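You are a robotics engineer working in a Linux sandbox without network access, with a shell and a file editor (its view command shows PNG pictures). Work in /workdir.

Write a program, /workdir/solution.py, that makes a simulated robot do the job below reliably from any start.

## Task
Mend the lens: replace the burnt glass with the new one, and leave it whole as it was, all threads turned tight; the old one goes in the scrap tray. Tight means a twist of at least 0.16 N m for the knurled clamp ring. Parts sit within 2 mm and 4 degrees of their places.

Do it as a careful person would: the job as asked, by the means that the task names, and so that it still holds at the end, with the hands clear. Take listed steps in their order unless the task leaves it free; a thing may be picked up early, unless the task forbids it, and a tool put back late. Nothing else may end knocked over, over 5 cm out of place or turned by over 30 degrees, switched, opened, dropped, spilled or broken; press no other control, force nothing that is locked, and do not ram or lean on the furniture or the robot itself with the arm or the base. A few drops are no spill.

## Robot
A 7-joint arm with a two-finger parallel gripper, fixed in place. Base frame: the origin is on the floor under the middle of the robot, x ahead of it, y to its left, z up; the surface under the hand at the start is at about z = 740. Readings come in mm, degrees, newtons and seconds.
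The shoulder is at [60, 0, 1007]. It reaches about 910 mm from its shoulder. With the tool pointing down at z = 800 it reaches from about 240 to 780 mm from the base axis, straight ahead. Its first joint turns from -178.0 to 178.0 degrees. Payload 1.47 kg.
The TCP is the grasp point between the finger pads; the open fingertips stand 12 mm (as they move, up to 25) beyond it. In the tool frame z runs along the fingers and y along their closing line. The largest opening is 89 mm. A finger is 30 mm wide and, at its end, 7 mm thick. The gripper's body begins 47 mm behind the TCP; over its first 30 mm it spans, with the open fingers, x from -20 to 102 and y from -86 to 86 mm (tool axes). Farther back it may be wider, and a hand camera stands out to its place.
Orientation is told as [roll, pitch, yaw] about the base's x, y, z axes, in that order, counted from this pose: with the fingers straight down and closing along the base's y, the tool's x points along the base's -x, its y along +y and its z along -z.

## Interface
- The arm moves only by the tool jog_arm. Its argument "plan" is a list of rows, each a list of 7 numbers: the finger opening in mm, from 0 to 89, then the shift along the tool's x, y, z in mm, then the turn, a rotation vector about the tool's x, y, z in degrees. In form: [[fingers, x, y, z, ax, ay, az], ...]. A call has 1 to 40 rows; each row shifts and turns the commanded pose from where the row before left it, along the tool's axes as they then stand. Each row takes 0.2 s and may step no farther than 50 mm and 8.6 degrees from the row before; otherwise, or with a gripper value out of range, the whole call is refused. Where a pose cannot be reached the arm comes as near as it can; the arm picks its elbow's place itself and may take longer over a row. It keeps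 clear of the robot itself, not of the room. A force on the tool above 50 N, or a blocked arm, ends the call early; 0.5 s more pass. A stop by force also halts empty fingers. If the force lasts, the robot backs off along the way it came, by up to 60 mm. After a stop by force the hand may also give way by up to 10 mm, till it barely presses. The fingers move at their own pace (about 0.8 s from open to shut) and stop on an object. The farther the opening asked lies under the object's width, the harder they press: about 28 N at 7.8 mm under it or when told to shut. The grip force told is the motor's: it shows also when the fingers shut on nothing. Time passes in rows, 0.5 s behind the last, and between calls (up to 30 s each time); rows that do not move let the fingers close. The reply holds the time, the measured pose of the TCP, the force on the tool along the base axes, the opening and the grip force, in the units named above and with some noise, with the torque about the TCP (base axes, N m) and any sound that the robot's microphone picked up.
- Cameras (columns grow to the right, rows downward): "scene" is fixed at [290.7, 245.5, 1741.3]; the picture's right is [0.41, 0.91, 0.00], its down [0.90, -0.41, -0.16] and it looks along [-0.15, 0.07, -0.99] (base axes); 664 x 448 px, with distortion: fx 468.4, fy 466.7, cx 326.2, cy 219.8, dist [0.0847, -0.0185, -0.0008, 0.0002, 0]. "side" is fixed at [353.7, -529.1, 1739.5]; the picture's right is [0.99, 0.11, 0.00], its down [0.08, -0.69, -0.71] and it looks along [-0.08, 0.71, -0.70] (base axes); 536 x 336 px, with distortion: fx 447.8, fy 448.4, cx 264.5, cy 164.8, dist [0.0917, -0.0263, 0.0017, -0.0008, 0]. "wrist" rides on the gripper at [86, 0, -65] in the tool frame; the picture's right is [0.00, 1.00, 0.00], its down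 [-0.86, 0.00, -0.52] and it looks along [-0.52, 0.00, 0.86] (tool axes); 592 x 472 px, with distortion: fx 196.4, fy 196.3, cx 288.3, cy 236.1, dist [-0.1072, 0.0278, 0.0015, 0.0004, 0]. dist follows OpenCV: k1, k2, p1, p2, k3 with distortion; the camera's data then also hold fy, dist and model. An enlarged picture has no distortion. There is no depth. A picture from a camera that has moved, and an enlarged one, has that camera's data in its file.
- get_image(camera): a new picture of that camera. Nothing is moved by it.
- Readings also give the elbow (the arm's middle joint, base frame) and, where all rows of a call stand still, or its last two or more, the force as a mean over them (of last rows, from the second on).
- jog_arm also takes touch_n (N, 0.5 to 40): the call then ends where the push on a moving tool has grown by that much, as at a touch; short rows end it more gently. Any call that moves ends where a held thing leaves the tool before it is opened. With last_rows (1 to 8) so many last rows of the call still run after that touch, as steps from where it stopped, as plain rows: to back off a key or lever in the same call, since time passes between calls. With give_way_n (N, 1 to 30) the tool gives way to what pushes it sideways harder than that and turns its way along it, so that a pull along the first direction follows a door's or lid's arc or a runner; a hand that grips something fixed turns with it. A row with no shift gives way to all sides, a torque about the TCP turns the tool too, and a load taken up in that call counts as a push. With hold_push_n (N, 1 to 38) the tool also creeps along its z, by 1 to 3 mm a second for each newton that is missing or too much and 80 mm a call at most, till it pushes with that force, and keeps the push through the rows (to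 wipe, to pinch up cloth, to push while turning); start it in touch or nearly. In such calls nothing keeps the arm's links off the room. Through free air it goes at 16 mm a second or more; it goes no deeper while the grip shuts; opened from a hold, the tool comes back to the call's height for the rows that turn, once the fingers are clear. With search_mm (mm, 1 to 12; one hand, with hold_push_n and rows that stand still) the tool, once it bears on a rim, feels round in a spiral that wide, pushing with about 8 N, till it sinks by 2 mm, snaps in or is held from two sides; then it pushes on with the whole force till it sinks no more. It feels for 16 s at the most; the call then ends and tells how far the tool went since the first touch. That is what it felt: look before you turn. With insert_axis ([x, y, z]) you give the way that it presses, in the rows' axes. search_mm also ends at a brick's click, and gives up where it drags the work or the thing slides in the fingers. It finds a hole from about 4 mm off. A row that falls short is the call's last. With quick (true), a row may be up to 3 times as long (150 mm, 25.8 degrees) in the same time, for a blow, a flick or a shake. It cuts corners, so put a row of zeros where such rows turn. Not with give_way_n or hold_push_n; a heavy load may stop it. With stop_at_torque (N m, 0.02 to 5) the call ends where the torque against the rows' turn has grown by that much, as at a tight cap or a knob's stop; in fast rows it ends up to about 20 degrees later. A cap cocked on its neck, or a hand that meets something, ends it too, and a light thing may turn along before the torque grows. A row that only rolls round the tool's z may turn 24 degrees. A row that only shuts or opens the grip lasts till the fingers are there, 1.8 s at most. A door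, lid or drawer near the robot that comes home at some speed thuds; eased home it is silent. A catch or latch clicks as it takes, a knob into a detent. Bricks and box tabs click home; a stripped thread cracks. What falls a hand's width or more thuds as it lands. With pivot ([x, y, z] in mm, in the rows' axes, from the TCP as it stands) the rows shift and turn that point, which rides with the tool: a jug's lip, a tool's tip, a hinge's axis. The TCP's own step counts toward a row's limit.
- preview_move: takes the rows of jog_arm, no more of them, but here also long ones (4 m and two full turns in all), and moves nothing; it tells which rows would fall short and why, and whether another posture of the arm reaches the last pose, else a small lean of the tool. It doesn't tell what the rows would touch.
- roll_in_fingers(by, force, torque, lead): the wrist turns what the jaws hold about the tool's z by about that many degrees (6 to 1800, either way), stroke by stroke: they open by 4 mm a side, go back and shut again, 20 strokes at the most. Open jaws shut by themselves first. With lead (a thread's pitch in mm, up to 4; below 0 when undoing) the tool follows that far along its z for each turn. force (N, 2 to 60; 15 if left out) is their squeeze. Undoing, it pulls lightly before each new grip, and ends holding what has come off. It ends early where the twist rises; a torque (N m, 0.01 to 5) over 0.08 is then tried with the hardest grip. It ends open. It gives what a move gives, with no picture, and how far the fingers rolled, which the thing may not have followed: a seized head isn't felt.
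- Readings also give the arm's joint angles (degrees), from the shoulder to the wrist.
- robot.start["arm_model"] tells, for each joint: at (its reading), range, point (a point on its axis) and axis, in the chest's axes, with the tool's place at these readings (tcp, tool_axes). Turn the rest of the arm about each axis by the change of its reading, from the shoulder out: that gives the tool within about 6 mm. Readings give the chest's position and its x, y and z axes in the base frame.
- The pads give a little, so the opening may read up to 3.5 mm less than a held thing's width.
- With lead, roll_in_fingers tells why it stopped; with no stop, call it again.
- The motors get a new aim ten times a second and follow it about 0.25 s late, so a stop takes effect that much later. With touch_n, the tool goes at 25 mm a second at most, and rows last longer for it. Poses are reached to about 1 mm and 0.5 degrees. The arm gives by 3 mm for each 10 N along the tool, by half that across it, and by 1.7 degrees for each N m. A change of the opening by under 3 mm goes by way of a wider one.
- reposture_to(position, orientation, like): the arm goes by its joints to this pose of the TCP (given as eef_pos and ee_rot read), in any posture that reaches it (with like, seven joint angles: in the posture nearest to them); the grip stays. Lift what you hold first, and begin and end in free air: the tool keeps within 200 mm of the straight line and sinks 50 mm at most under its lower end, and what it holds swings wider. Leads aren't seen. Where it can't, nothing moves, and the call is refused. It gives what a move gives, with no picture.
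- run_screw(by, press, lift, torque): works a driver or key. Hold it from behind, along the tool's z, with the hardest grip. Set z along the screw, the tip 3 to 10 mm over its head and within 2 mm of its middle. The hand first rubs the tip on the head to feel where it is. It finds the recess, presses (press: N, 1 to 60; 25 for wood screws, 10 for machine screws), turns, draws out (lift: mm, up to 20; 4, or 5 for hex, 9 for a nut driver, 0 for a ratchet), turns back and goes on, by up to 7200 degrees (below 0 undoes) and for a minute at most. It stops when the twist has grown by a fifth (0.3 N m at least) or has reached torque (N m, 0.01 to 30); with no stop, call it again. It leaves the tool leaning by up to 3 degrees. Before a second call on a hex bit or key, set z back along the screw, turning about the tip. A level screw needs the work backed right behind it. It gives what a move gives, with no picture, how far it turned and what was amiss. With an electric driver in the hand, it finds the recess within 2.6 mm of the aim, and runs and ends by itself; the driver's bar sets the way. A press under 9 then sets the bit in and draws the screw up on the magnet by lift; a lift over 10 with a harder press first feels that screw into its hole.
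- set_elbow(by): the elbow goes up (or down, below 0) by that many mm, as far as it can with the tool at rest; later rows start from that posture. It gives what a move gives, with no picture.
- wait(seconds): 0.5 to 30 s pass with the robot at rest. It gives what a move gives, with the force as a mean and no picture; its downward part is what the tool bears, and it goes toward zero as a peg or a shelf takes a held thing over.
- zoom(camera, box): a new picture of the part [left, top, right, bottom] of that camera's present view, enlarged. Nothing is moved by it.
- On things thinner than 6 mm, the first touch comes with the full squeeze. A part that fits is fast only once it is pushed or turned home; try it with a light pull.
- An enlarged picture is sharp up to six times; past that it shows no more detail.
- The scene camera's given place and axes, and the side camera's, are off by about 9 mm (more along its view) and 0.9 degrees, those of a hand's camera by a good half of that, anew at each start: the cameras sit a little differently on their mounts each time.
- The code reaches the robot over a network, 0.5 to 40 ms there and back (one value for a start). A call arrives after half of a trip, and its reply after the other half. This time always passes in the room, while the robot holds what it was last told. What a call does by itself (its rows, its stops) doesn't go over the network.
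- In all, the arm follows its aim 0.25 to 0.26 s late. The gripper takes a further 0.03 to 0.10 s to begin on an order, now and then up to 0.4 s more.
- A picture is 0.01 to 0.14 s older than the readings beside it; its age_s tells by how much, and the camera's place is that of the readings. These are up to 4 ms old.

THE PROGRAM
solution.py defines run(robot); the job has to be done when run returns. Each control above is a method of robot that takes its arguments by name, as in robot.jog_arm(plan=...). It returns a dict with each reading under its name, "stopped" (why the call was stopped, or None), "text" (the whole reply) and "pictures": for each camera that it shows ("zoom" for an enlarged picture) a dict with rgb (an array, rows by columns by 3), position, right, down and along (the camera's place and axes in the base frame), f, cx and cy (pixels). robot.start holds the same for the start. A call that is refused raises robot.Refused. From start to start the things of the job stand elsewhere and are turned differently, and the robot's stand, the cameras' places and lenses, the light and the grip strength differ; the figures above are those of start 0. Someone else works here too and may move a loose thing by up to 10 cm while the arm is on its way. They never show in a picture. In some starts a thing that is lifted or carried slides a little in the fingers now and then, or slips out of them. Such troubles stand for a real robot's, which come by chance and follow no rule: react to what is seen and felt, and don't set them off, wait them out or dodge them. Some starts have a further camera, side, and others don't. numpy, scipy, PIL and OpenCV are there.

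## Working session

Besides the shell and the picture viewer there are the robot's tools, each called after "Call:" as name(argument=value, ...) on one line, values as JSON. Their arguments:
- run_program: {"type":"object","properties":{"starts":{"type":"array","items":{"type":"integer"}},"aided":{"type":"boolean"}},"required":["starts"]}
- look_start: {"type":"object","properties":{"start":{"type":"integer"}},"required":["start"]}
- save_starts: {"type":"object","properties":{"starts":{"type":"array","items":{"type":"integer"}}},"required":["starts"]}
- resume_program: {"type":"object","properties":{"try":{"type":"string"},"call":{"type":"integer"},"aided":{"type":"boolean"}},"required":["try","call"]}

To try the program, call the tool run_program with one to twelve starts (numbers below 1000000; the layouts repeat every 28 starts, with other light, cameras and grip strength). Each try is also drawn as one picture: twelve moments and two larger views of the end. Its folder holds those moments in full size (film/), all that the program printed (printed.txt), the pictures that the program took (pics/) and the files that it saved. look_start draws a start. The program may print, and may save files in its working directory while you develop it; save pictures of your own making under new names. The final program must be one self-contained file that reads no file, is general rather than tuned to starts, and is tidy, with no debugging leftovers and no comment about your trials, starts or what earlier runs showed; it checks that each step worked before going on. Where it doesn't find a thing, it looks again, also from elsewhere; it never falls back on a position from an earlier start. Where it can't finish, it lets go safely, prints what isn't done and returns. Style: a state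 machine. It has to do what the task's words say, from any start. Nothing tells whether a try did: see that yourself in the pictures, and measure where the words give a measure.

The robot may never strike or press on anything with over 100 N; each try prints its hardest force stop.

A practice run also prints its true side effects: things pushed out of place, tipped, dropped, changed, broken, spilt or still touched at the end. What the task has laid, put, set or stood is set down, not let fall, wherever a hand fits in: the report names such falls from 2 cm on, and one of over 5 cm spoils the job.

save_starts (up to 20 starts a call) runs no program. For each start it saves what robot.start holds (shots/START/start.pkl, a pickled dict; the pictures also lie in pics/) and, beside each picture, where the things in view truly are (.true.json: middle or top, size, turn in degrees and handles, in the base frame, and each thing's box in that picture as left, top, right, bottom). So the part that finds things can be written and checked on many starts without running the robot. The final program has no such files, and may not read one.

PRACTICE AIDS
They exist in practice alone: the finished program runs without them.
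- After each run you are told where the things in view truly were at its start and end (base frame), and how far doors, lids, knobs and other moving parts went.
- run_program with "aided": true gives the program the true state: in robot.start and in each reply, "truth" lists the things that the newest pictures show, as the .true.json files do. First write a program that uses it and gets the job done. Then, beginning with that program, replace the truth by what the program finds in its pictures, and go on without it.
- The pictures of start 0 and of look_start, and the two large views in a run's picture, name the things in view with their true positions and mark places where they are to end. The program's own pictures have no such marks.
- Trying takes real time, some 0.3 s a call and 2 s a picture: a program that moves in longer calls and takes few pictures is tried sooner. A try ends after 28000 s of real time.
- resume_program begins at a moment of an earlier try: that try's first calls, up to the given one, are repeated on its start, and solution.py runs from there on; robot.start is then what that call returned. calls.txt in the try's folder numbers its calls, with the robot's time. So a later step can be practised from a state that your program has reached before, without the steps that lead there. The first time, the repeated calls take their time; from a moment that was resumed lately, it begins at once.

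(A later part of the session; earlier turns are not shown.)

```bash
cd /workdir/mine; cat p1.py; cat p2.py
```

```text
"""Replaces the burnt cover glass of the scan lens.

The hand camera is first calibrated on the lens itself. Every part is then found by fitting
its rims to enlarged pictures: where it lies, how it sits in the fingers and how it ends up.
Lengths are in mm, angles in degrees, forces in N and torques in N m, all in the base frame.
"""
from dataclasses import dataclass
from functools import lru_cache

import cv2
import numpy as np
from scipy.optimize import least_squares
from scipy.spatial.transform import Rotation

UP = np.array([0.0, 0.0, 1.0])
NOMINAL_BENCH = 740.0


@dataclass(frozen=True)
class Part:
    """A round part. Its own origin is the middle of its top face, and z runs up its axis."""
    name: str
    radius: float
    height: float
    seat: float      # height of its top over the bench when the lens is whole
    bite: float      # how far the fingertips reach down its side
    walls: tuple     # its body, as tubes: (inner radius, outer radius, low z, high z)
    rims: tuple      # its round edges: (radius, z, weight)


CELL_WALLS = ((19.5, 23.0, -15.0, 0.0),)
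CELL_RIMS = ((23.0, -0.5, 1.0), (19.5, -0.5, 1.0), (23.0, -14.5, 0.3), (19.5, -14.5, 0.3))
NEW_GLASS = Part("new glass", 23.0, 15.0, 81.0, 9.0, CELL_WALLS, CELL_RIMS)
OLD_GLASS = Part("burnt glass", 23.0, 15.0, 81.0, 8.5, CELL_WALLS, CELL_RIMS)
THRUST_RING = Part("thrust ring", 23.0, 15.0, 91.0, 7.5,
                   ((16.0, 23.0, -10.0, 0.0), (16.0, 19.0, -15.0, -10.0)),
                   ((23.0, -0.5, 1.0), (16.0, -0.5, 1.0), (23.0, -9.5, 1.0), (16.0, -14.5, 1.0),
                    (19.0, -14.5, 0.5)))
CLAMP_RING = Part("clamp ring", 30.0, 32.0, 95.0, 21.0,
                  ((17.5, 30.0, -4.0, 0.0), (27.0, 30.0, -32.0, -4.0)),
                  ((29.9, -0.5, 1.0), (17.9, -0.5, 1.0), (30.2, -31.5, 0.3), (27.0, -31.5, 0.3)))


def unit(v):
    return v / np.linalg.norm(v, axis=-1, keepdims=True)


def heading(angle):
    return np.array([np.cos(np.radians(angle)), np.sin(np.radians(angle)), 0.0])


def turn(rotvec):
    return Rotation.from_rotvec(rotvec, degrees=True).as_matrix()


def angle_between(a, b):
    return np.degrees(np.arccos(np.clip(a @ b, -1.0, 1.0)))


def across(axis):
    """Two unit vectors at right angles to an axis and to each other."""
    first = unit(np.cross(axis, np.eye(3)[np.argmin(np.abs(axis))]))
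    return first, np.cross(axis, first)


def swing(a, b):
    """The shortest turn that takes one unit vector to another."""
    normal = np.cross(a, b)
    size = np.linalg.norm(normal)
    return turn(angle_between(a, b) * (normal / size if size > 1e-9 else across(a)[0]))


# ---------------------------------------------------------------------------- pictures

class Picture:
    """A picture and its camera. mount: the camera's shift and turn from its given pose."""

    def __init__(self, data, mount=np.zeros(6)):
        self.rgb = np.asarray(data["rgb"], np.float32)
        self.size = np.array(self.rgb.shape[1::-1])
        self.focal = np.array([data["f"], data.get("fy") or data["f"]], float)
        self.middle = np.array([data["cx"], data["cy"]], float)
        self.distortion = data.get("dist")
        self.given_place = np.array(data["position"], float)
        self.given_axes = np.array([data["right"], data["down"], data["along"]], float).T
        self.remount(mount)

    def remount(self, mount):
        self.place = self.given_place + self.given_axes @ mount[:3]
        self.axes = self.given_axes @ turn(mount[3:])

    def project(self, points):
        ray = (points - self.place) @ self.axes
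        flat = ray[..., :2] / np.maximum(ray[..., 2:], 1e-3)
        if self.distortion is not None:
            k1, k2, p1, p2, k3 = self.distortion
            x, y = np.moveaxis(np.clip(flat, -2.5, 2.5), -1, 0)
            r2 = x * x + y * y
            gain = 1 + r2 * (k1 + r2 * (k2 + r2 * k3))
            flat = np.stack([x * gain + 2 * p1 * x * y + p2 * (r2 + 2 * x * x),
                             y * gain + p1 * (r2 + 2 * y * y) + 2 * p2 * x * y], -1)
        return flat * self.focal + self.middle

    def shows(self, pixels, margin=1.0):
        return ((pixels >= margin) & (pixels <= self.size - 1 - margin)).all(-1)

    def pixels_per_mm(self, point):
        return self.focal[0] / ((point - self.place) @ self.axes[:, 2])


def sample(image, pixels):
    pixels = pixels.astype(np.float32)
    return cv2.remap(image, pixels[..., 0], pixels[..., 1], cv2.INTER_LINEAR,
                     borderMode=cv2.BORDER_REPLICATE)


# ---------------------------------------------------------------------------- colours from above

def log_colours(rgb):
    """Redness, yellowness and brightness, as logarithms, so that a colour cast only shifts them."""
    logs = np.log(rgb + 4.0)
    return np.stack([logs[..., 0] - logs[..., 1], logs[..., 1] - logs[..., 2], logs[..., 1]], -1)


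def bench_colour(picture):
    """The colour of the wooden bench in a wide picture."""
    colours = log_colours(picture.rgb[::3, ::3]).reshape(-1, 3)
    red, yellow, bright = colours.T
    warm = colours[(red > 0.08) & (red < 0.5) & (yellow > 0.22) & (yellow < 0.8) & (bright > 3.8)]
    if len(warm) < 50:
        return np.array([0.25, 0.42, 4.75])
    return np.median(warm[warm[:, 1] >= np.percentile(warm[:, 1], 40)], axis=0)


class TopView:
    """A picture redrawn as seen from straight above on a level plane, sorted by colour."""

    def __init__(self, picture, middle, half, z, step=2.0, wood=None, hidden=None):
        self.step, self.z = step, z
        ticks = np.arange(-half, half + step / 2, step)
        x, y = np.meshgrid(middle[0] + ticks, middle[1] + ticks)
        self.points = np.stack([x, y, np.full_like(x, z)], -1)
        pixels = picture.project(self.points)
        self.seen = picture.shows(pixels) & ((self.points - picture.place) @ picture.axes[:, 2] > 20)
        if hidden is not None:
            self.seen &= sample(hidden, pixels) == 0
        wood = bench_colour(picture) if wood is None else wood
        red, yellow, self.bright = np.moveaxis(log_colours(sample(picture.rgb, pixels)) - wood, -1, 0)
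        self.greyness = np.clip(-(0.2 * red + 0.32 * yellow) / 0.142, 0, 1) * (np.abs(red + 0.1) < 0.3)
        self.wood = self.seen & (np.abs(red) < 0.1) & (np.abs(yellow) < 0.15)
        self.grey = self.seen & (self.greyness > 0.55)
        self.red = self.seen & (red > 0.45)
        self.green = self.seen & (red < -0.6)
        self.greenish = self.seen & (red < -0.4)
        self.dark = self.seen & (self.bright < -0.45) & (red < 0.3)

    def ring_mean(self, values, inner, outer):
        """At every place, the mean of the values between two radii round it."""
        reach = int(np.ceil(outer / self.step))
        radius = np.hypot(*np.mgrid[-reach:reach + 1, -reach:reach + 1]) * self.step
        kernel = ((radius >= inner) & (radius <= outer)).astype(np.float32)
        return cv2.filter2D(values.astype(np.float32), -1, kernel / kernel.sum(),
                            borderType=cv2.BORDER_CONSTANT)

    def peaks(self, score, least, count=4, apart=25.0):
        """The places of the best scores, as (score, point), the best first."""
        score, found = score.copy(), []
        while len(found) < count and score.max() >= least:
            index = np.unravel_index(score.argmax(), score.shape)
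            found.append((float(score[index]), self.points[index]))
            score[np.linalg.norm(self.points - self.points[index], axis=-1) < apart] = -np.inf
        return found

    def best_rectangle(self, inside, outside, size, allowed=None, border=10.0):
        """The rectangle of that size which best has `inside` within and `outside` round it.

        Gives its score (2 at best), middle and the heading of its first side.
        """
        half = np.array(size) / 2
        reach = int((np.linalg.norm(half) + border) / self.step) + 1
        dy, dx = np.mgrid[-reach:reach + 1, -reach:reach + 1] * self.step
        best = (-np.inf, None, None)
        for angle in np.arange(0, 90 if size[0] == size[1] else 180, 3.0):
            cos, sin, _ = heading(angle)
            beyond = np.maximum(np.abs(dx * cos + dy * sin) - half[0], np.abs(dy * cos - dx * sin) - half[1])
            score = 0
            for values, zone in ((inside, beyond <= 0), (outside, (beyond > 0) & (beyond <= border))):
                score = score + cv2.filter2D(values.astype(np.float32), -1, (zone / zone.sum()).astype(np.float32),
                                             borderType=cv2.BORDER_CONSTANT)
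            if allowed is not None:
                score[~allowed] = -np.inf
            index = np.unravel_index(score.argmax(), score.shape)
            if score[index] > best[0]:
                best = (float(score[index]), self.points[index], angle)
        return best


def spot_lens(picture, bench):
    """Places that look like the lens's top: a black ring round green and the amber of burnt glass."""
    z = bench + CLAMP_RING.seat
    along = picture.axes[:, 2]
    if along[2] > -0.2:
        return []
    view = TopView(picture, picture.place + along * (z - picture.place[2]) / along[2], 600, z, step=1.5)
    amber = view.seen & (view.greyness < 0.45) & ~view.greenish & ~view.red & (view.bright > -0.7)
    score = (view.ring_mean(view.dark, 20, 28) ** 2
             * np.minimum(view.ring_mean(amber, 0, 15) / 0.25, 1)
             * np.minimum(0.3 + view.ring_mean(view.greenish, 0, 19) / 0.15, 1))
    return view.peaks(score, 0.3)


# ---------------------------------------------------------------------------- fitting rims

@dataclass
class Pose:
    """Where a part is: the middle of its top face and its axis, with how well pictures bear it out."""
    centre: np.ndarray
    axis: np.ndarray
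    support: float = 0.0

    @property
    def tilt(self):
        return angle_between(self.axis, UP)


def outline(part, pose, eye, count=60):
    """The part's edges that an eye sees: offsets from its centre, tangents and weights."""
    frame = np.stack([*across(pose.axis), pose.axis], 1)
    eye = (eye - pose.centre) @ frame
    theta = np.linspace(0, 2 * np.pi, count, endpoint=False)
    cos, sin, zero = np.cos(theta), np.sin(theta), np.zeros(count)
    points = [np.stack([r * cos, r * sin, zero + z], 1) for r, z, _ in part.rims]
    tangents = [np.stack([-sin, cos, zero], 1)] * len(part.rims)
    weights = [zero + weight for _, _, weight in part.rims]
    off_axis = np.hypot(eye[0], eye[1])
    for _, outer, low, high in part.walls:
        if off_axis > 2 * outer:
            z = np.arange(low + 1.5, high - 1, 2.5)
            for side in (-1, 1):
                angle = np.arctan2(eye[1], eye[0]) + side * np.arccos(outer / off_axis)
                points.append(np.stack([0 * z + outer * np.cos(angle), 0 * z + outer * np.sin(angle), z], 1))
                tangents.append(np.tile(UP, (len(z), 1)))
                weights.append(0 * z + 0.3)
    points, tangents, weights = map(np.concatenate, (points, tangents, weights))
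    rays = points[:, None] + unit(eye - points)[:, None] * np.arange(1.5, 66, 1.5)[:, None]
    radius, z = np.hypot(rays[..., 0], rays[..., 1]), rays[..., 2]
    free = np.ones(len(points), bool)
    for inner, outer, low, high in part.walls:
        free &= ~((radius > inner + 0.3) & (radius < outer - 0.3) & (z > low + 0.2) & (z < high - 0.4)).any(1)
    return points[free] @ frame.T, tangents[free] @ frame.T, weights[free]


def image_normals(picture, points, tangents):
    pixels = picture.project(points)
    along = picture.project(points + 0.1 * tangents) - pixels
    return pixels, unit(along + 1e-9)[:, ::-1] * [1, -1]


def contrast_image(picture, scale, blur):
    """The picture with its dark tones lifted, so that edges count alike in light and shade."""
    image = np.sqrt(picture.rgb + 4.0) * 16
    if scale < 1:
        image = cv2.resize(image, None, fx=scale, fy=scale, interpolation=cv2.INTER_AREA)
    return cv2.GaussianBlur(image, (0, 0), blur)


def slide_match(picture, part, guesses, reach):
    """Slides each guessed pose over its level plane to where its outline best meets edges."""
    scale = min(1.0, 1.4 / picture.pixels_per_mm(guesses[0].centre))
    image = contrast_image(picture, scale, 0.8)
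    gx, gy = (cv2.Sobel(image, -1, *order, ksize=3) / 8 for order in ((1, 0), (0, 1)))
    strength = np.array([np.linalg.norm(gx * np.cos(a) + gy * np.sin(a), axis=2)
                         for a in np.arange(8) * np.pi / 8])
    strength = np.maximum(strength - 0.6 * np.roll(strength, 4, axis=0), 0)
    strength = strength / (strength + 8.0)
    span = int(reach * scale * picture.pixels_per_mm(guesses[0].centre)) + 1
    pad = 2 * span + 1
    strength = np.pad(strength, ((0, 0), (pad, pad), (pad, pad)))
    results = []
    for guess in guesses:
        offsets, tangents, weights = outline(part, guess, picture.place, 48)
        pixels, normals = image_normals(picture, guess.centre + offsets, tangents)
        corners = np.round((pixels + 0.5) * scale - 0.5).astype(int) + pad - span
        corners = np.clip(corners, 0, np.array(strength.shape[:0:-1]) - pad)
        channels = np.round(np.arctan2(normals[:, 1], normals[:, 0]) * 8 / np.pi).astype(int) % 8
        total = np.zeros((pad, pad), np.float32)
        for (x, y), channel, weight in zip(corners, channels, weights):
            total += weight * strength[channel, y:y + pad, x:x + pad]
        row, column = np.unravel_index(total.argmax(), total.shape)
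        pixel = picture.project(guess.centre) + (np.array([column, row]) - span) / scale
        ray = picture.axes @ np.append((pixel - picture.middle) / picture.focal, 1)
        centre = picture.place + ray * (guess.centre[2] - picture.place[2]) / ray[2]
        results.append(Pose(centre, guess.axis, total.max() / weights.sum()))
    return sorted(results, key=lambda pose: -pose.support)


class Edges:
    """The edges of a picture nearest to a part's outline, within `reach` mm of it."""

    def __init__(self, picture, image, part, pose, reach):
        offsets, tangents, weights = outline(part, pose, picture.place)
        pixels, normals = image_normals(picture, pose.centre + offsets, tangents)
        self.picture, self.offsets, self.normals = picture, offsets, normals
        self.scale = picture.pixels_per_mm(pose.centre)
        steps = np.arange(-1, 1.001, 0.5 / max(reach * self.scale, 1.5))
        shifts = (np.arange(len(steps) + 4) - (len(steps) + 3) / 2) * 0.5
        colours = sample(image, pixels[:, None] + shifts[:, None] * normals[:, None])
        slope = np.linalg.norm(colours[:, 2:] - colours[:, :-2], axis=2)
        shifts, rows = shifts[1:-1], np.arange(len(pixels))
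        crest = (slope[:, 1:-1] >= slope[:, :-2]) & (slope[:, 1:-1] >= slope[:, 2:])
        k = (slope[:, 1:-1] * crest * (1 - 0.4 * (shifts[1:-1] / shifts[-1]) ** 2)).argmax(1) + 1
        before, peak, after = slope[rows, k - 1], slope[rows, k], slope[rows, k + 1]
        shift = shifts[k] + np.clip(0.25 * (before - after) / np.minimum(before - 2 * peak + after, -1e-6), -0.5, 0.5)
        self.pixels = pixels + shift[:, None] * normals
        clear = np.clip((peak - 2.0) / 8.0, 0, 1) * crest[rows, k - 1] * picture.shows(pixels, 3)
        self.weights = weights * clear
        self.support = (self.weights * (np.abs(shift) < max(0.35 * self.scale, 0.8))).sum() / weights.sum()

    def misses(self, centre, rotation=np.eye(3)):
        """How far, in mm, the outline at that pose lies from the edges."""
        gap = self.picture.project(centre + self.offsets @ rotation.T) - self.pixels
        return (gap * self.normals).sum(1) / self.scale * self.weights


def refine(pictures, part, pose, level=False, reaches=(1.5, 1.0, 0.7, 0.5)):
    """The pose, near the given one, whose outline lies on the edges of the pictures."""
    images = [contrast_image(picture, 1, 0.9) for picture in pictures]
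    for reach in reaches:
        edges = [Edges(picture, image, part, pose, reach) for picture, image in zip(pictures, images)]
        hinges = np.array(across(pose.axis)) * (not level)

        def misses(x):
            rotation = turn(x[3:] @ hinges)
            return np.concatenate([e.misses(pose.centre + x[:3], rotation) for e in edges] + [0.02 * x])

        x = least_squares(misses, np.zeros(5), loss="cauchy", f_scale=0.25 * reach, max_nfev=12).x
        pose = Pose(pose.centre + x[:3], turn(x[3:] @ hinges) @ pose.axis)
    pose.support = min(Edges(picture, image, part, pose, 0.6).support for picture, image in zip(pictures, images))
    return pose


def fit_part(picture, part, guesses, reach, level=False, tries=3):
    """The best pose of a part in an enlarged picture, from guesses that are up to `reach` mm off."""
    matches = slide_match(picture, part, guesses, reach)[:tries]
    matches = [slide_match(picture, part, [match], 3)[0] for match in matches]
    return max((refine([picture], part, match, level) for match in matches), key=lambda pose: pose.support)


def solve_mount(pictures, poses, top=None):
    """The hand camera's error on its mount, and the lens's top, from views of the clamp ring.

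    poses: the ring as fitted in each picture alone. top: the height of the ring, if it was felt.
    """
    images = [contrast_image(picture, 1, 0.9) for picture in pictures]
    x = np.concatenate([np.zeros(6), np.mean([pose.centre for pose in poses], axis=0)])
    for reach in (0.7, 1.0, 0.7):
        edges = [Edges(picture, image, CLAMP_RING, pose, reach)
                 for picture, image, pose in zip(pictures, images, poses)]

        def misses(x):
            for picture in pictures:
                picture.remount(x[:6])
            felt = [] if top is None else [10 * (x[8] - top)]
            return np.concatenate([e.misses(x[6:]) for e in edges] + [x[:3] / 10, x[3:6] / 0.8, felt])

        x = least_squares(misses, x).x
        x = least_squares(misses, x, loss="soft_l1", f_scale=0.15).x
        misses(x)
        poses = [Pose(x[6:], UP)] * len(pictures)
    support = np.mean([Edges(picture, image, CLAMP_RING, poses[0], 0.6).support
                       for picture, image in zip(pictures, images)])
    return x[:6], Pose(x[6:], UP, support)
```

```bash
cd /workdir/mine; cat p3.py
```

```text
# ---------------------------------------------------------------------------- the arm

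POINTING_DOWN = np.diag([-1.0, 1.0, -1.0])
CAMERA_PLACE = np.array([86.3, 0.0, -65.4])
CAMERA_AXES = np.array([[0, 1, 0], [-0.856, 0, -0.517], [-0.517, 0, 0.856]]).T
WIDEST = 89.0
YAW_RANGE = (-330.0, -25.0)   # the hand's yaw that the last joint allows, from the arm's own heading


def tip_length(opening):
    """How far the fingertips stand beyond the TCP."""
    return np.interp(opening, [0, 30, 46, 60, 70, 89], [24.5, 25.3, 23.8, 21.4, 18.9, 12.5])


@lru_cache(maxsize=None)
def hand_blocks(opening):
    """The hand as blocks of points in the tool frame: fingers, links, body and camera."""
    gap, tip = opening / 2, tip_length(opening)
    fingers = [((-15, gap, tip - 14), (15, gap + 7.5, tip), 4),
               ((-15, gap, tip - 38), (15, gap + 14, tip - 14), 7),
               ((-19, gap - 3, -47), (19, gap + 28, tip - 38), 10),
               ((-20, gap - 10, -100), (20, gap / 2 + 64, -47), 14)]
    mirrored = [((low[0], -high[1], low[2]), (high[0], -low[1], high[2]), step) for low, high, step in fingers]
    body = [((-40, -62, -230), (40, 62, -68), 25), ((60, -20, -110), (104, 20, -47), 15)]
    return [np.stack(np.meshgrid(*(np.linspace(a, b, int((b - a) / step) + 2) for a, b in zip(low, high))),
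                     -1).reshape(-1, 3) for low, high, step in fingers + mirrored + body]


def part_points(part, pose):
    """Points all over a part's outside."""
    first, second = across(pose.axis)
    theta = np.linspace(0, 2 * np.pi, 24, endpoint=False)[:, None]
    spokes = np.cos(theta) * first + np.sin(theta) * second
    return np.concatenate([pose.centre + z * pose.axis + r * spokes
                           for inner, outer, low, high in part.walls for r in (inner, outer) for z in (low, high)])


def hand_axes(yaw, lean=np.eye(3)):
    return turn(yaw * UP) @ lean @ POINTING_DOWN


class Halt(Exception):
    """The job cannot go on."""


class Dropped(Exception):
    """The part in hand has left the fingers."""


class Arm:
    """Moves the hand in the base frame and takes its pictures."""

    def __init__(self, robot):
        self.robot = robot
        model = robot.start["arm_model"]
        joints, tcp = np.array(model["point"]), np.array(model["tcp"])
        self.shoulder = np.array(robot.start["chest position"]) + joints[1]
        self.span = np.linalg.norm(joints[3] - joints[1]) + np.linalg.norm(joints[5] - joints[3])
        self.wrist_back = abs((joints[5] - tcp) @ model["axis"][6])
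        self.wrist_aside = np.sqrt(np.sum((joints[5] - tcp) ** 2) - self.wrist_back ** 2)
        self.camera = robot.start["pictures"]["wrist"]
        self.mount = np.zeros(6)
        self.opening = WIDEST
        self.held = None     # the part in the fingers
        self.hold = None     # its pose in the tool frame
        self.read(robot.start)

    def read(self, reply):
        self.reply = reply
        self.place = np.array(reply["eef_pos"], float)
        self.axes = Rotation.from_euler("xyz", reply["ee_rot"], degrees=True).as_matrix() @ POINTING_DOWN
        self.force = np.array(reply.get("mean force", reply["contact_force"]), float)
        return reply

    def bearing(self, place):
        return np.degrees(np.arctan2(place[1] - self.shoulder[1], place[0] - self.shoulder[0]))

    def split(self, place, axes, near=-180.0):
        """A tool orientation as a yaw, on the turn nearest `near` from the arm's heading, and a lean."""
        level = swing(-axes[:, 2], UP) @ axes
        yaw = np.degrees(np.arctan2(-level[1, 0], -level[0, 0]))
        yaw += 360 * np.round((self.bearing(place) + near - yaw) / 360)
        return yaw, turn(-yaw * UP) @ axes @ POINTING_DOWN

    @property
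    def yaw(self):
        return self.split(self.place, self.axes, -180 - self.reply["joint angles"][6])[0]

    def yaws(self, place, step=15.0):
        """The yaws that the hand can take at a place, the nearest to its present one first."""
        low, high = self.bearing(place) + np.array(YAW_RANGE)
        yaws = self.yaw + step * np.arange(-int(360 / step), int(360 / step) + 1)
        return sorted(yaws[(yaws >= low) & (yaws <= high)], key=lambda yaw: abs(yaw - self.yaw))

    def spare_reach(self, place, axes):
        """By how much the arm is longer than a tool pose needs."""
        along = axes[:, 2]
        inward = self.shoulder - (place - self.wrist_back * along)
        aside = unit(inward - (inward @ along) * along)
        return self.span - 4 - np.linalg.norm(inward - self.wrist_aside * aside)

    def line(self, start, end, stride=30.0, sweep=8.0):
        """The tool poses from one (place, axes) to another, never turning through the wrist's stop."""
        here = np.allclose(start[1], self.axes)
        yaw0, lean0 = self.split(*start, self.yaw - self.bearing(start[0]) if here else -180.0)
        yaw1, lean1 = self.split(*end)
        tilt = Rotation.from_matrix(lean0.T @ lean1).as_rotvec(degrees=True)
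        count = int(max(np.linalg.norm(end[0] - start[0]) / stride,
                        (abs(yaw1 - yaw0) + np.linalg.norm(tilt)) / sweep)) + 1
        return [(start[0] + s * (end[0] - start[0]), hand_axes(yaw0 + s * (yaw1 - yaw0), lean0 @ turn(s * tilt)))
                for s in np.arange(1, count + 1) / count]

    def jog(self, rows, **options):
        """Runs rows of shift and turn at the present opening. Gives the reason if they were stopped."""
        for first in range(0, len(rows), 40):
            plan = [[float(self.opening), *map(float, row)] for row in rows[first:first + 40]]
            stopped = self.read(self.robot.jog_arm(plan=plan, **options))["stopped"]
            if self.held is not None and not self.grips(self.held):
                self.held = None
                raise Dropped()
            if stopped:
                return stopped
        return None

    def follow(self, poses, rest=0, **options):
        rows, (place, axes) = [], (self.place, self.axes)
        for next_place, next_axes in poses:
            rotvec = Rotation.from_matrix(axes.T @ next_axes).as_rotvec(degrees=True)
            rows.append(np.concatenate([axes.T @ (next_place - place), rotvec]))
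            place, axes = next_place, next_axes
        return self.jog(rows + [np.zeros(6)] * rest, **options)

    def move(self, place, axes=None, stride=30.0, **options):
        end = (place, self.axes if axes is None else axes)
        return self.follow(self.line((self.place, self.axes), end, stride), **options)

    def settle(self, place, axes, within=0.45):
        """Moves to a pose and corrects until the fingertips are that near to their aim."""
        for _ in range(6):
            self.move(place, axes, stride=10)
            miss = self.place - place + 30 * (self.axes[:, 2] - axes[:, 2])
            if np.linalg.norm(miss[:2]) < within and abs(miss[2]) < 2 * within:
                break

    def feel(self, shift, force=3.0, stride=1.0):
        """Moves by a shift until the hand meets something. Tells whether it did."""
        count = int(np.linalg.norm(shift) / stride) + 1
        return self.jog([np.append(self.axes.T @ shift / count, np.zeros(3))] * count, touch_n=force) is not None

    def set_opening(self, opening):
        self.held = None
        self.opening = min(opening, WIDEST)
        self.jog([np.zeros(6)] * 2)

    def grips(self, part):
        return -4 < self.reply["grip_width"] - 2 * part.radius < 3 and self.reply["grip_force"] > 5

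    def close_on(self, part, pose):
        """Shuts the fingers on a part at that pose. Tells whether they hold it."""
        self.opening = 0.0
        self.jog([np.zeros(6)] * 4)
        if self.grips(part):
            self.held = part
            self.note_hold(pose)
        return self.held is not None

    def note_hold(self, pose):
        self.hold = Pose(self.axes.T @ (pose.centre - self.place), self.axes.T @ pose.axis)

    def held_pose(self):
        return Pose(self.place + self.axes @ self.hold.centre, self.axes @ self.hold.axis)

    def pose_to_hold_at(self, centre, yaw, axis=UP):
        """The tool pose that has the part in hand at that centre and axis."""
        axes = swing(hand_axes(yaw) @ self.hold.axis, axis) @ hand_axes(yaw)
        return centre - axes @ self.hold.centre, axes

    def points(self, place, axes, opening=None):
        """Points all over the hand at a tool pose."""
        width = self.reply["grip_width"] if opening is None else opening
        return place + np.concatenate(hand_blocks(round(width))) @ axes.T

    def load_points(self, place, axes):
        return part_points(self.held, Pose(place + axes @ self.hold.centre, axes @ self.hold.axis))

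    def anchored(self, data):
        """A hand camera picture, placed by the TCP reading so that both tell of the same frame."""
        axes = np.array([data["right"], data["down"], data["along"]]).T
        return Picture({**data, "position": self.place + axes @ CAMERA_AXES.T @ CAMERA_PLACE}, self.mount)

    def wide(self):
        """A whole picture from the hand, and the mask of what the hand and its load cover in it."""
        picture = self.anchored(self.robot.get_image(camera="wrist")["pictures"]["wrist"])
        blocks = [self.place + block @ self.axes.T for block in hand_blocks(round(self.reply["grip_width"]))[:-1]]
        if self.held is not None:
            blocks.append(self.load_points(self.place, self.axes))
        mask = np.zeros(picture.rgb.shape[:2], np.uint8)
        for block in blocks:
            ahead = block[(block - picture.place) @ picture.axes[:, 2] > 10]
            if len(ahead) > 2:
                cv2.fillConvexPoly(mask, cv2.convexHull(picture.project(ahead).astype(np.int32)), 255)
        return picture, cv2.dilate(mask, np.ones((9, 9), np.uint8))

    def zoom(self, point, radius):
        """An enlarged picture of what lies within a radius of a point."""
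        right, down, along = (self.axes @ CAMERA_AXES).T
        view = self.anchored({**self.camera, "right": right, "down": down, "along": along})
        half = view.size / view.size[1] * max(radius * view.pixels_per_mm(point), view.size[1] / 12)
        half = np.minimum(half, view.size / 2)
        middle = np.clip(view.project(point), half, view.size - half)
        box = [int(value) for value in (*(middle - half), *(middle + half))]
        return self.anchored(self.robot.zoom(camera="wrist", box=box)["pictures"]["zoom"])


# ---------------------------------------------------------------------------- the bench

PLATE_SIZE, PLATE_TOP = (110.0, 110.0), 8.0
PAD_SIZE, PAD_TOP = (80.0, 80.0), 8.0
TRAY_SIZE, TRAY_TOP, TRAY_FLOOR = (130.0, 100.0), 25.0, 4.0
CARD_LENGTH, CARD_TOP, CARD_DEPTH, CARD_LEAN = 420.0, 265.0, 195.0, 26.0
BARREL = ((46.0, 22.0), (38.0, 56.0), (33.0, 63.0), (27.0, 71.0))   # radius and top of each step
COLLAR_TOP = BARREL[-1][1]
MAP_HALF = 480.0


@dataclass
class Rectangle:
    middle: np.ndarray
    angle: float
    size: tuple

    def local(self, points):
        return (points - self.middle) @ np.stack([heading(self.angle), heading(self.angle + 90)], 1)

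    def outside(self, points):
        """How far points lie outside of it, seen from above; below zero within."""
        return (np.abs(self.local(points)) - np.array(self.size) / 2).max(-1)


class Bench:
    """What is known to stand on the bench."""

    def __init__(self, top):
        self.z = top[2] - CLAMP_RING.seat
        self.lens = np.array([top[0], top[1], self.z])
        self.plate = self.card = self.tray = self.pad = None
        self.parts = {part: self.seat(part) for part in (OLD_GLASS, THRUST_RING, CLAMP_RING)}
        self.grid = self.bare = None

    def seat(self, part):
        return Pose(self.lens + part.seat * UP, UP)

    def view(self, picture, hidden=None, height=0.0):
        return TopView(picture, self.lens, MAP_HALF, self.z + height, hidden=hidden)

    def update(self, picture, hidden):
        """Adds what a wide picture shows of the bare bench and of the large things on it."""
        view = self.view(picture, hidden)
        self.grid = view.points
        self.bare = view.wood if self.bare is None else self.bare | view.wood
        self.card = self.spot_card(view) or self.card
        view = self.view(picture, hidden, PLATE_TOP)
        from_lens = np.linalg.norm((view.points - self.lens)[..., :2], axis=-1)
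        if self.plate is None:
            score, _, angle = view.best_rectangle(view.grey, view.wood, PLATE_SIZE, from_lens < 3)
            self.plate = Rectangle(self.lens, angle, PLATE_SIZE) if score > 1.1 else None
        on_bench = self.before_card(view.points) & (from_lens > 70)
        score, middle, angle = view.best_rectangle(view.dark & view.grey, view.wood, PAD_SIZE, on_bench)
        if score > 1.5:
            self.pad = Rectangle(middle, angle, PAD_SIZE)
        self.update_tray(picture, hidden)

    def update_tray(self, picture, hidden):
        """Looks for the red tray. Tells whether the picture shows it."""
        view = self.view(picture, hidden, TRAY_TOP - 3)
        unknown = 0.5 * ~view.seen
        score, middle, angle = view.best_rectangle(view.red + unknown, (view.seen & ~view.red) + unknown,
                                                   TRAY_SIZE, view.ring_mean(view.red, 0, 70) > 0.2)
        if score > 1.45:
            self.tray = Rectangle(middle, angle, TRAY_SIZE)
        return score > 1.45

    def spot_card(self, view):
        """The instruction card's ground plan, from the line where its white foot meets the wood."""
        paper = (view.grey & (view.bright > 0)).astype(np.float32)
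        wood = view.wood.astype(np.float32)
        along, behind = np.meshgrid(np.arange(-380, 381, 4.0), np.arange(40, 190, 2.0))
        best = (0.5, None)
        for angle in np.arange(0, 360, 1.5):
            points = self.lens + behind[..., None] * heading(angle) + along[..., None] * heading(angle + 90)
            cells = (points - view.points[0, 0])[..., :2] / view.step
            foot = sample(paper, cells)[3:] * sample(wood, cells)[:-3]
            score = cv2.blur(foot, (int(CARD_LENGTH / 4), 1), borderType=cv2.BORDER_CONSTANT)
            score = score[:-1] + score[1:]
            row, column = np.unravel_index(score.argmax(), score.shape)
            if score[row, column] > best[0]:
                middle = points[row + 2, column] + CARD_DEPTH / 2 * heading(angle)
                best = (score[row, column], Rectangle(middle, angle, (CARD_DEPTH, CARD_LENGTH)))
        return best[1]

    def before_card(self, points):
        """Which points are neither under the card nor in the strip where it shows in pictures."""
        if self.card is None:
            return np.ones(points.shape[:-1], bool)
        behind, aside = np.moveaxis(self.card.local(points), -1, 0)
        behind = behind + CARD_DEPTH / 2
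        return (behind < 0) | (np.abs(aside) > CARD_LENGTH / 2 + 0.5 * behind)

    def clearance(self, points, skip=(), ground=True):
        """The least distance from the points to anything on the bench but the parts to skip."""
        z = points[:, 2] - self.z
        gaps = [z] if ground else []
        from_lens = np.linalg.norm((points - self.lens)[:, :2], axis=1)
        gaps += [np.maximum(from_lens - radius, z - top) for radius, top in BARREL]
        if self.plate is not None:
            screws = np.linalg.norm(np.abs(self.plate.local(points)) - 44, axis=1) - 5.5
            gaps += [np.maximum(self.plate.outside(points), z - PLATE_TOP), np.maximum(screws, z - PLATE_TOP - 6)]
        if self.pad is not None:
            gaps.append(np.maximum(self.pad.outside(points), z - PAD_TOP))
        if self.tray is not None:
            outside = self.tray.outside(points)
            gaps.append(np.maximum(np.abs(outside + 2) - 2, z - TRAY_TOP))
            gaps += [np.maximum(outside, z - TRAY_FLOOR)] if ground else []
        if self.card is not None:
            behind = self.card.local(points)[:, 0] + CARD_DEPTH / 2
            slope = np.array([np.sin(np.radians(CARD_LEAN)), -np.cos(np.radians(CARD_LEAN))])
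            gaps.append(np.max([z * slope[0] + behind * slope[1], self.card.outside(points), z - CARD_TOP], axis=0) - 4)
        for part, pose in self.parts.items():
            if part not in skip:
                along = (points - pose.centre) @ pose.axis
                aside = np.linalg.norm(points - pose.centre - along[:, None] * pose.axis, axis=1)
                gaps.append(np.maximum(aside - part.radius, np.abs(along + part.height / 2) - part.height / 2))
        return min(gap.min() for gap in gaps)

    def bare_spots(self, part):
        """Places to set a part down: roomy, far from the bench's edge and near the lens. The best first."""
        bare = cv2.morphologyEx(self.bare.astype(np.uint8), cv2.MORPH_CLOSE, np.ones((3, 3), np.uint8))
        bare = cv2.morphologyEx(bare, cv2.MORPH_OPEN, np.ones((5, 5), np.uint8))
        room = 2.0 * cv2.distanceTransform(bare, cv2.DIST_L2, 5)[::5, ::5]
        points = self.grid[::5, ::5]
        for thing in (self.tray, self.pad, self.card):
            if thing is not None:
                room = np.minimum(room, thing.outside(points))
        for other, pose in self.parts.items():
            if other is not part:
                room = np.minimum(room, np.linalg.norm((points - pose.centre)[..., :2], axis=-1) - other.radius - 15)
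        score = np.minimum(room, 75) - 0.2 * np.linalg.norm(points - self.lens, axis=-1)
        roomy = (room > part.radius + 12) & self.before_card(points)
        return points[roomy][np.argsort(-score[roomy])]

    def block(self, point, radius):
        self.bare &= np.linalg.norm((self.grid - point)[..., :2], axis=-1) > radius

    def spot_part(self, part, picture, hidden=None):
        """Places in a wide picture that look like the top of that part, as (score, point)."""
        view = self.view(picture, hidden, part.height + 2)
        if part is THRUST_RING:
            score = 2 * view.ring_mean(view.green, 0, 24)
        elif part is CLAMP_RING:
            score = view.ring_mean(view.dark, 0, 30) - view.ring_mean(view.dark, 45, 52)
            if self.pad is not None:
                score[self.pad.outside(view.points) < -15] *= 0.5
        else:
            rim = view.seen * view.greyness * np.clip(view.bright + 0.6, 0, 0.8) / 0.8
            score = 2.5 * (view.ring_mean(rim, 19, 23.5) - 0.6 * view.ring_mean(rim, 10, 16)
                           - 0.6 * view.ring_mean(rim, 27, 32))
        score[~self.before_card(view.points)] = 0
        return view.peaks(score, 0.3, apart=40)
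```

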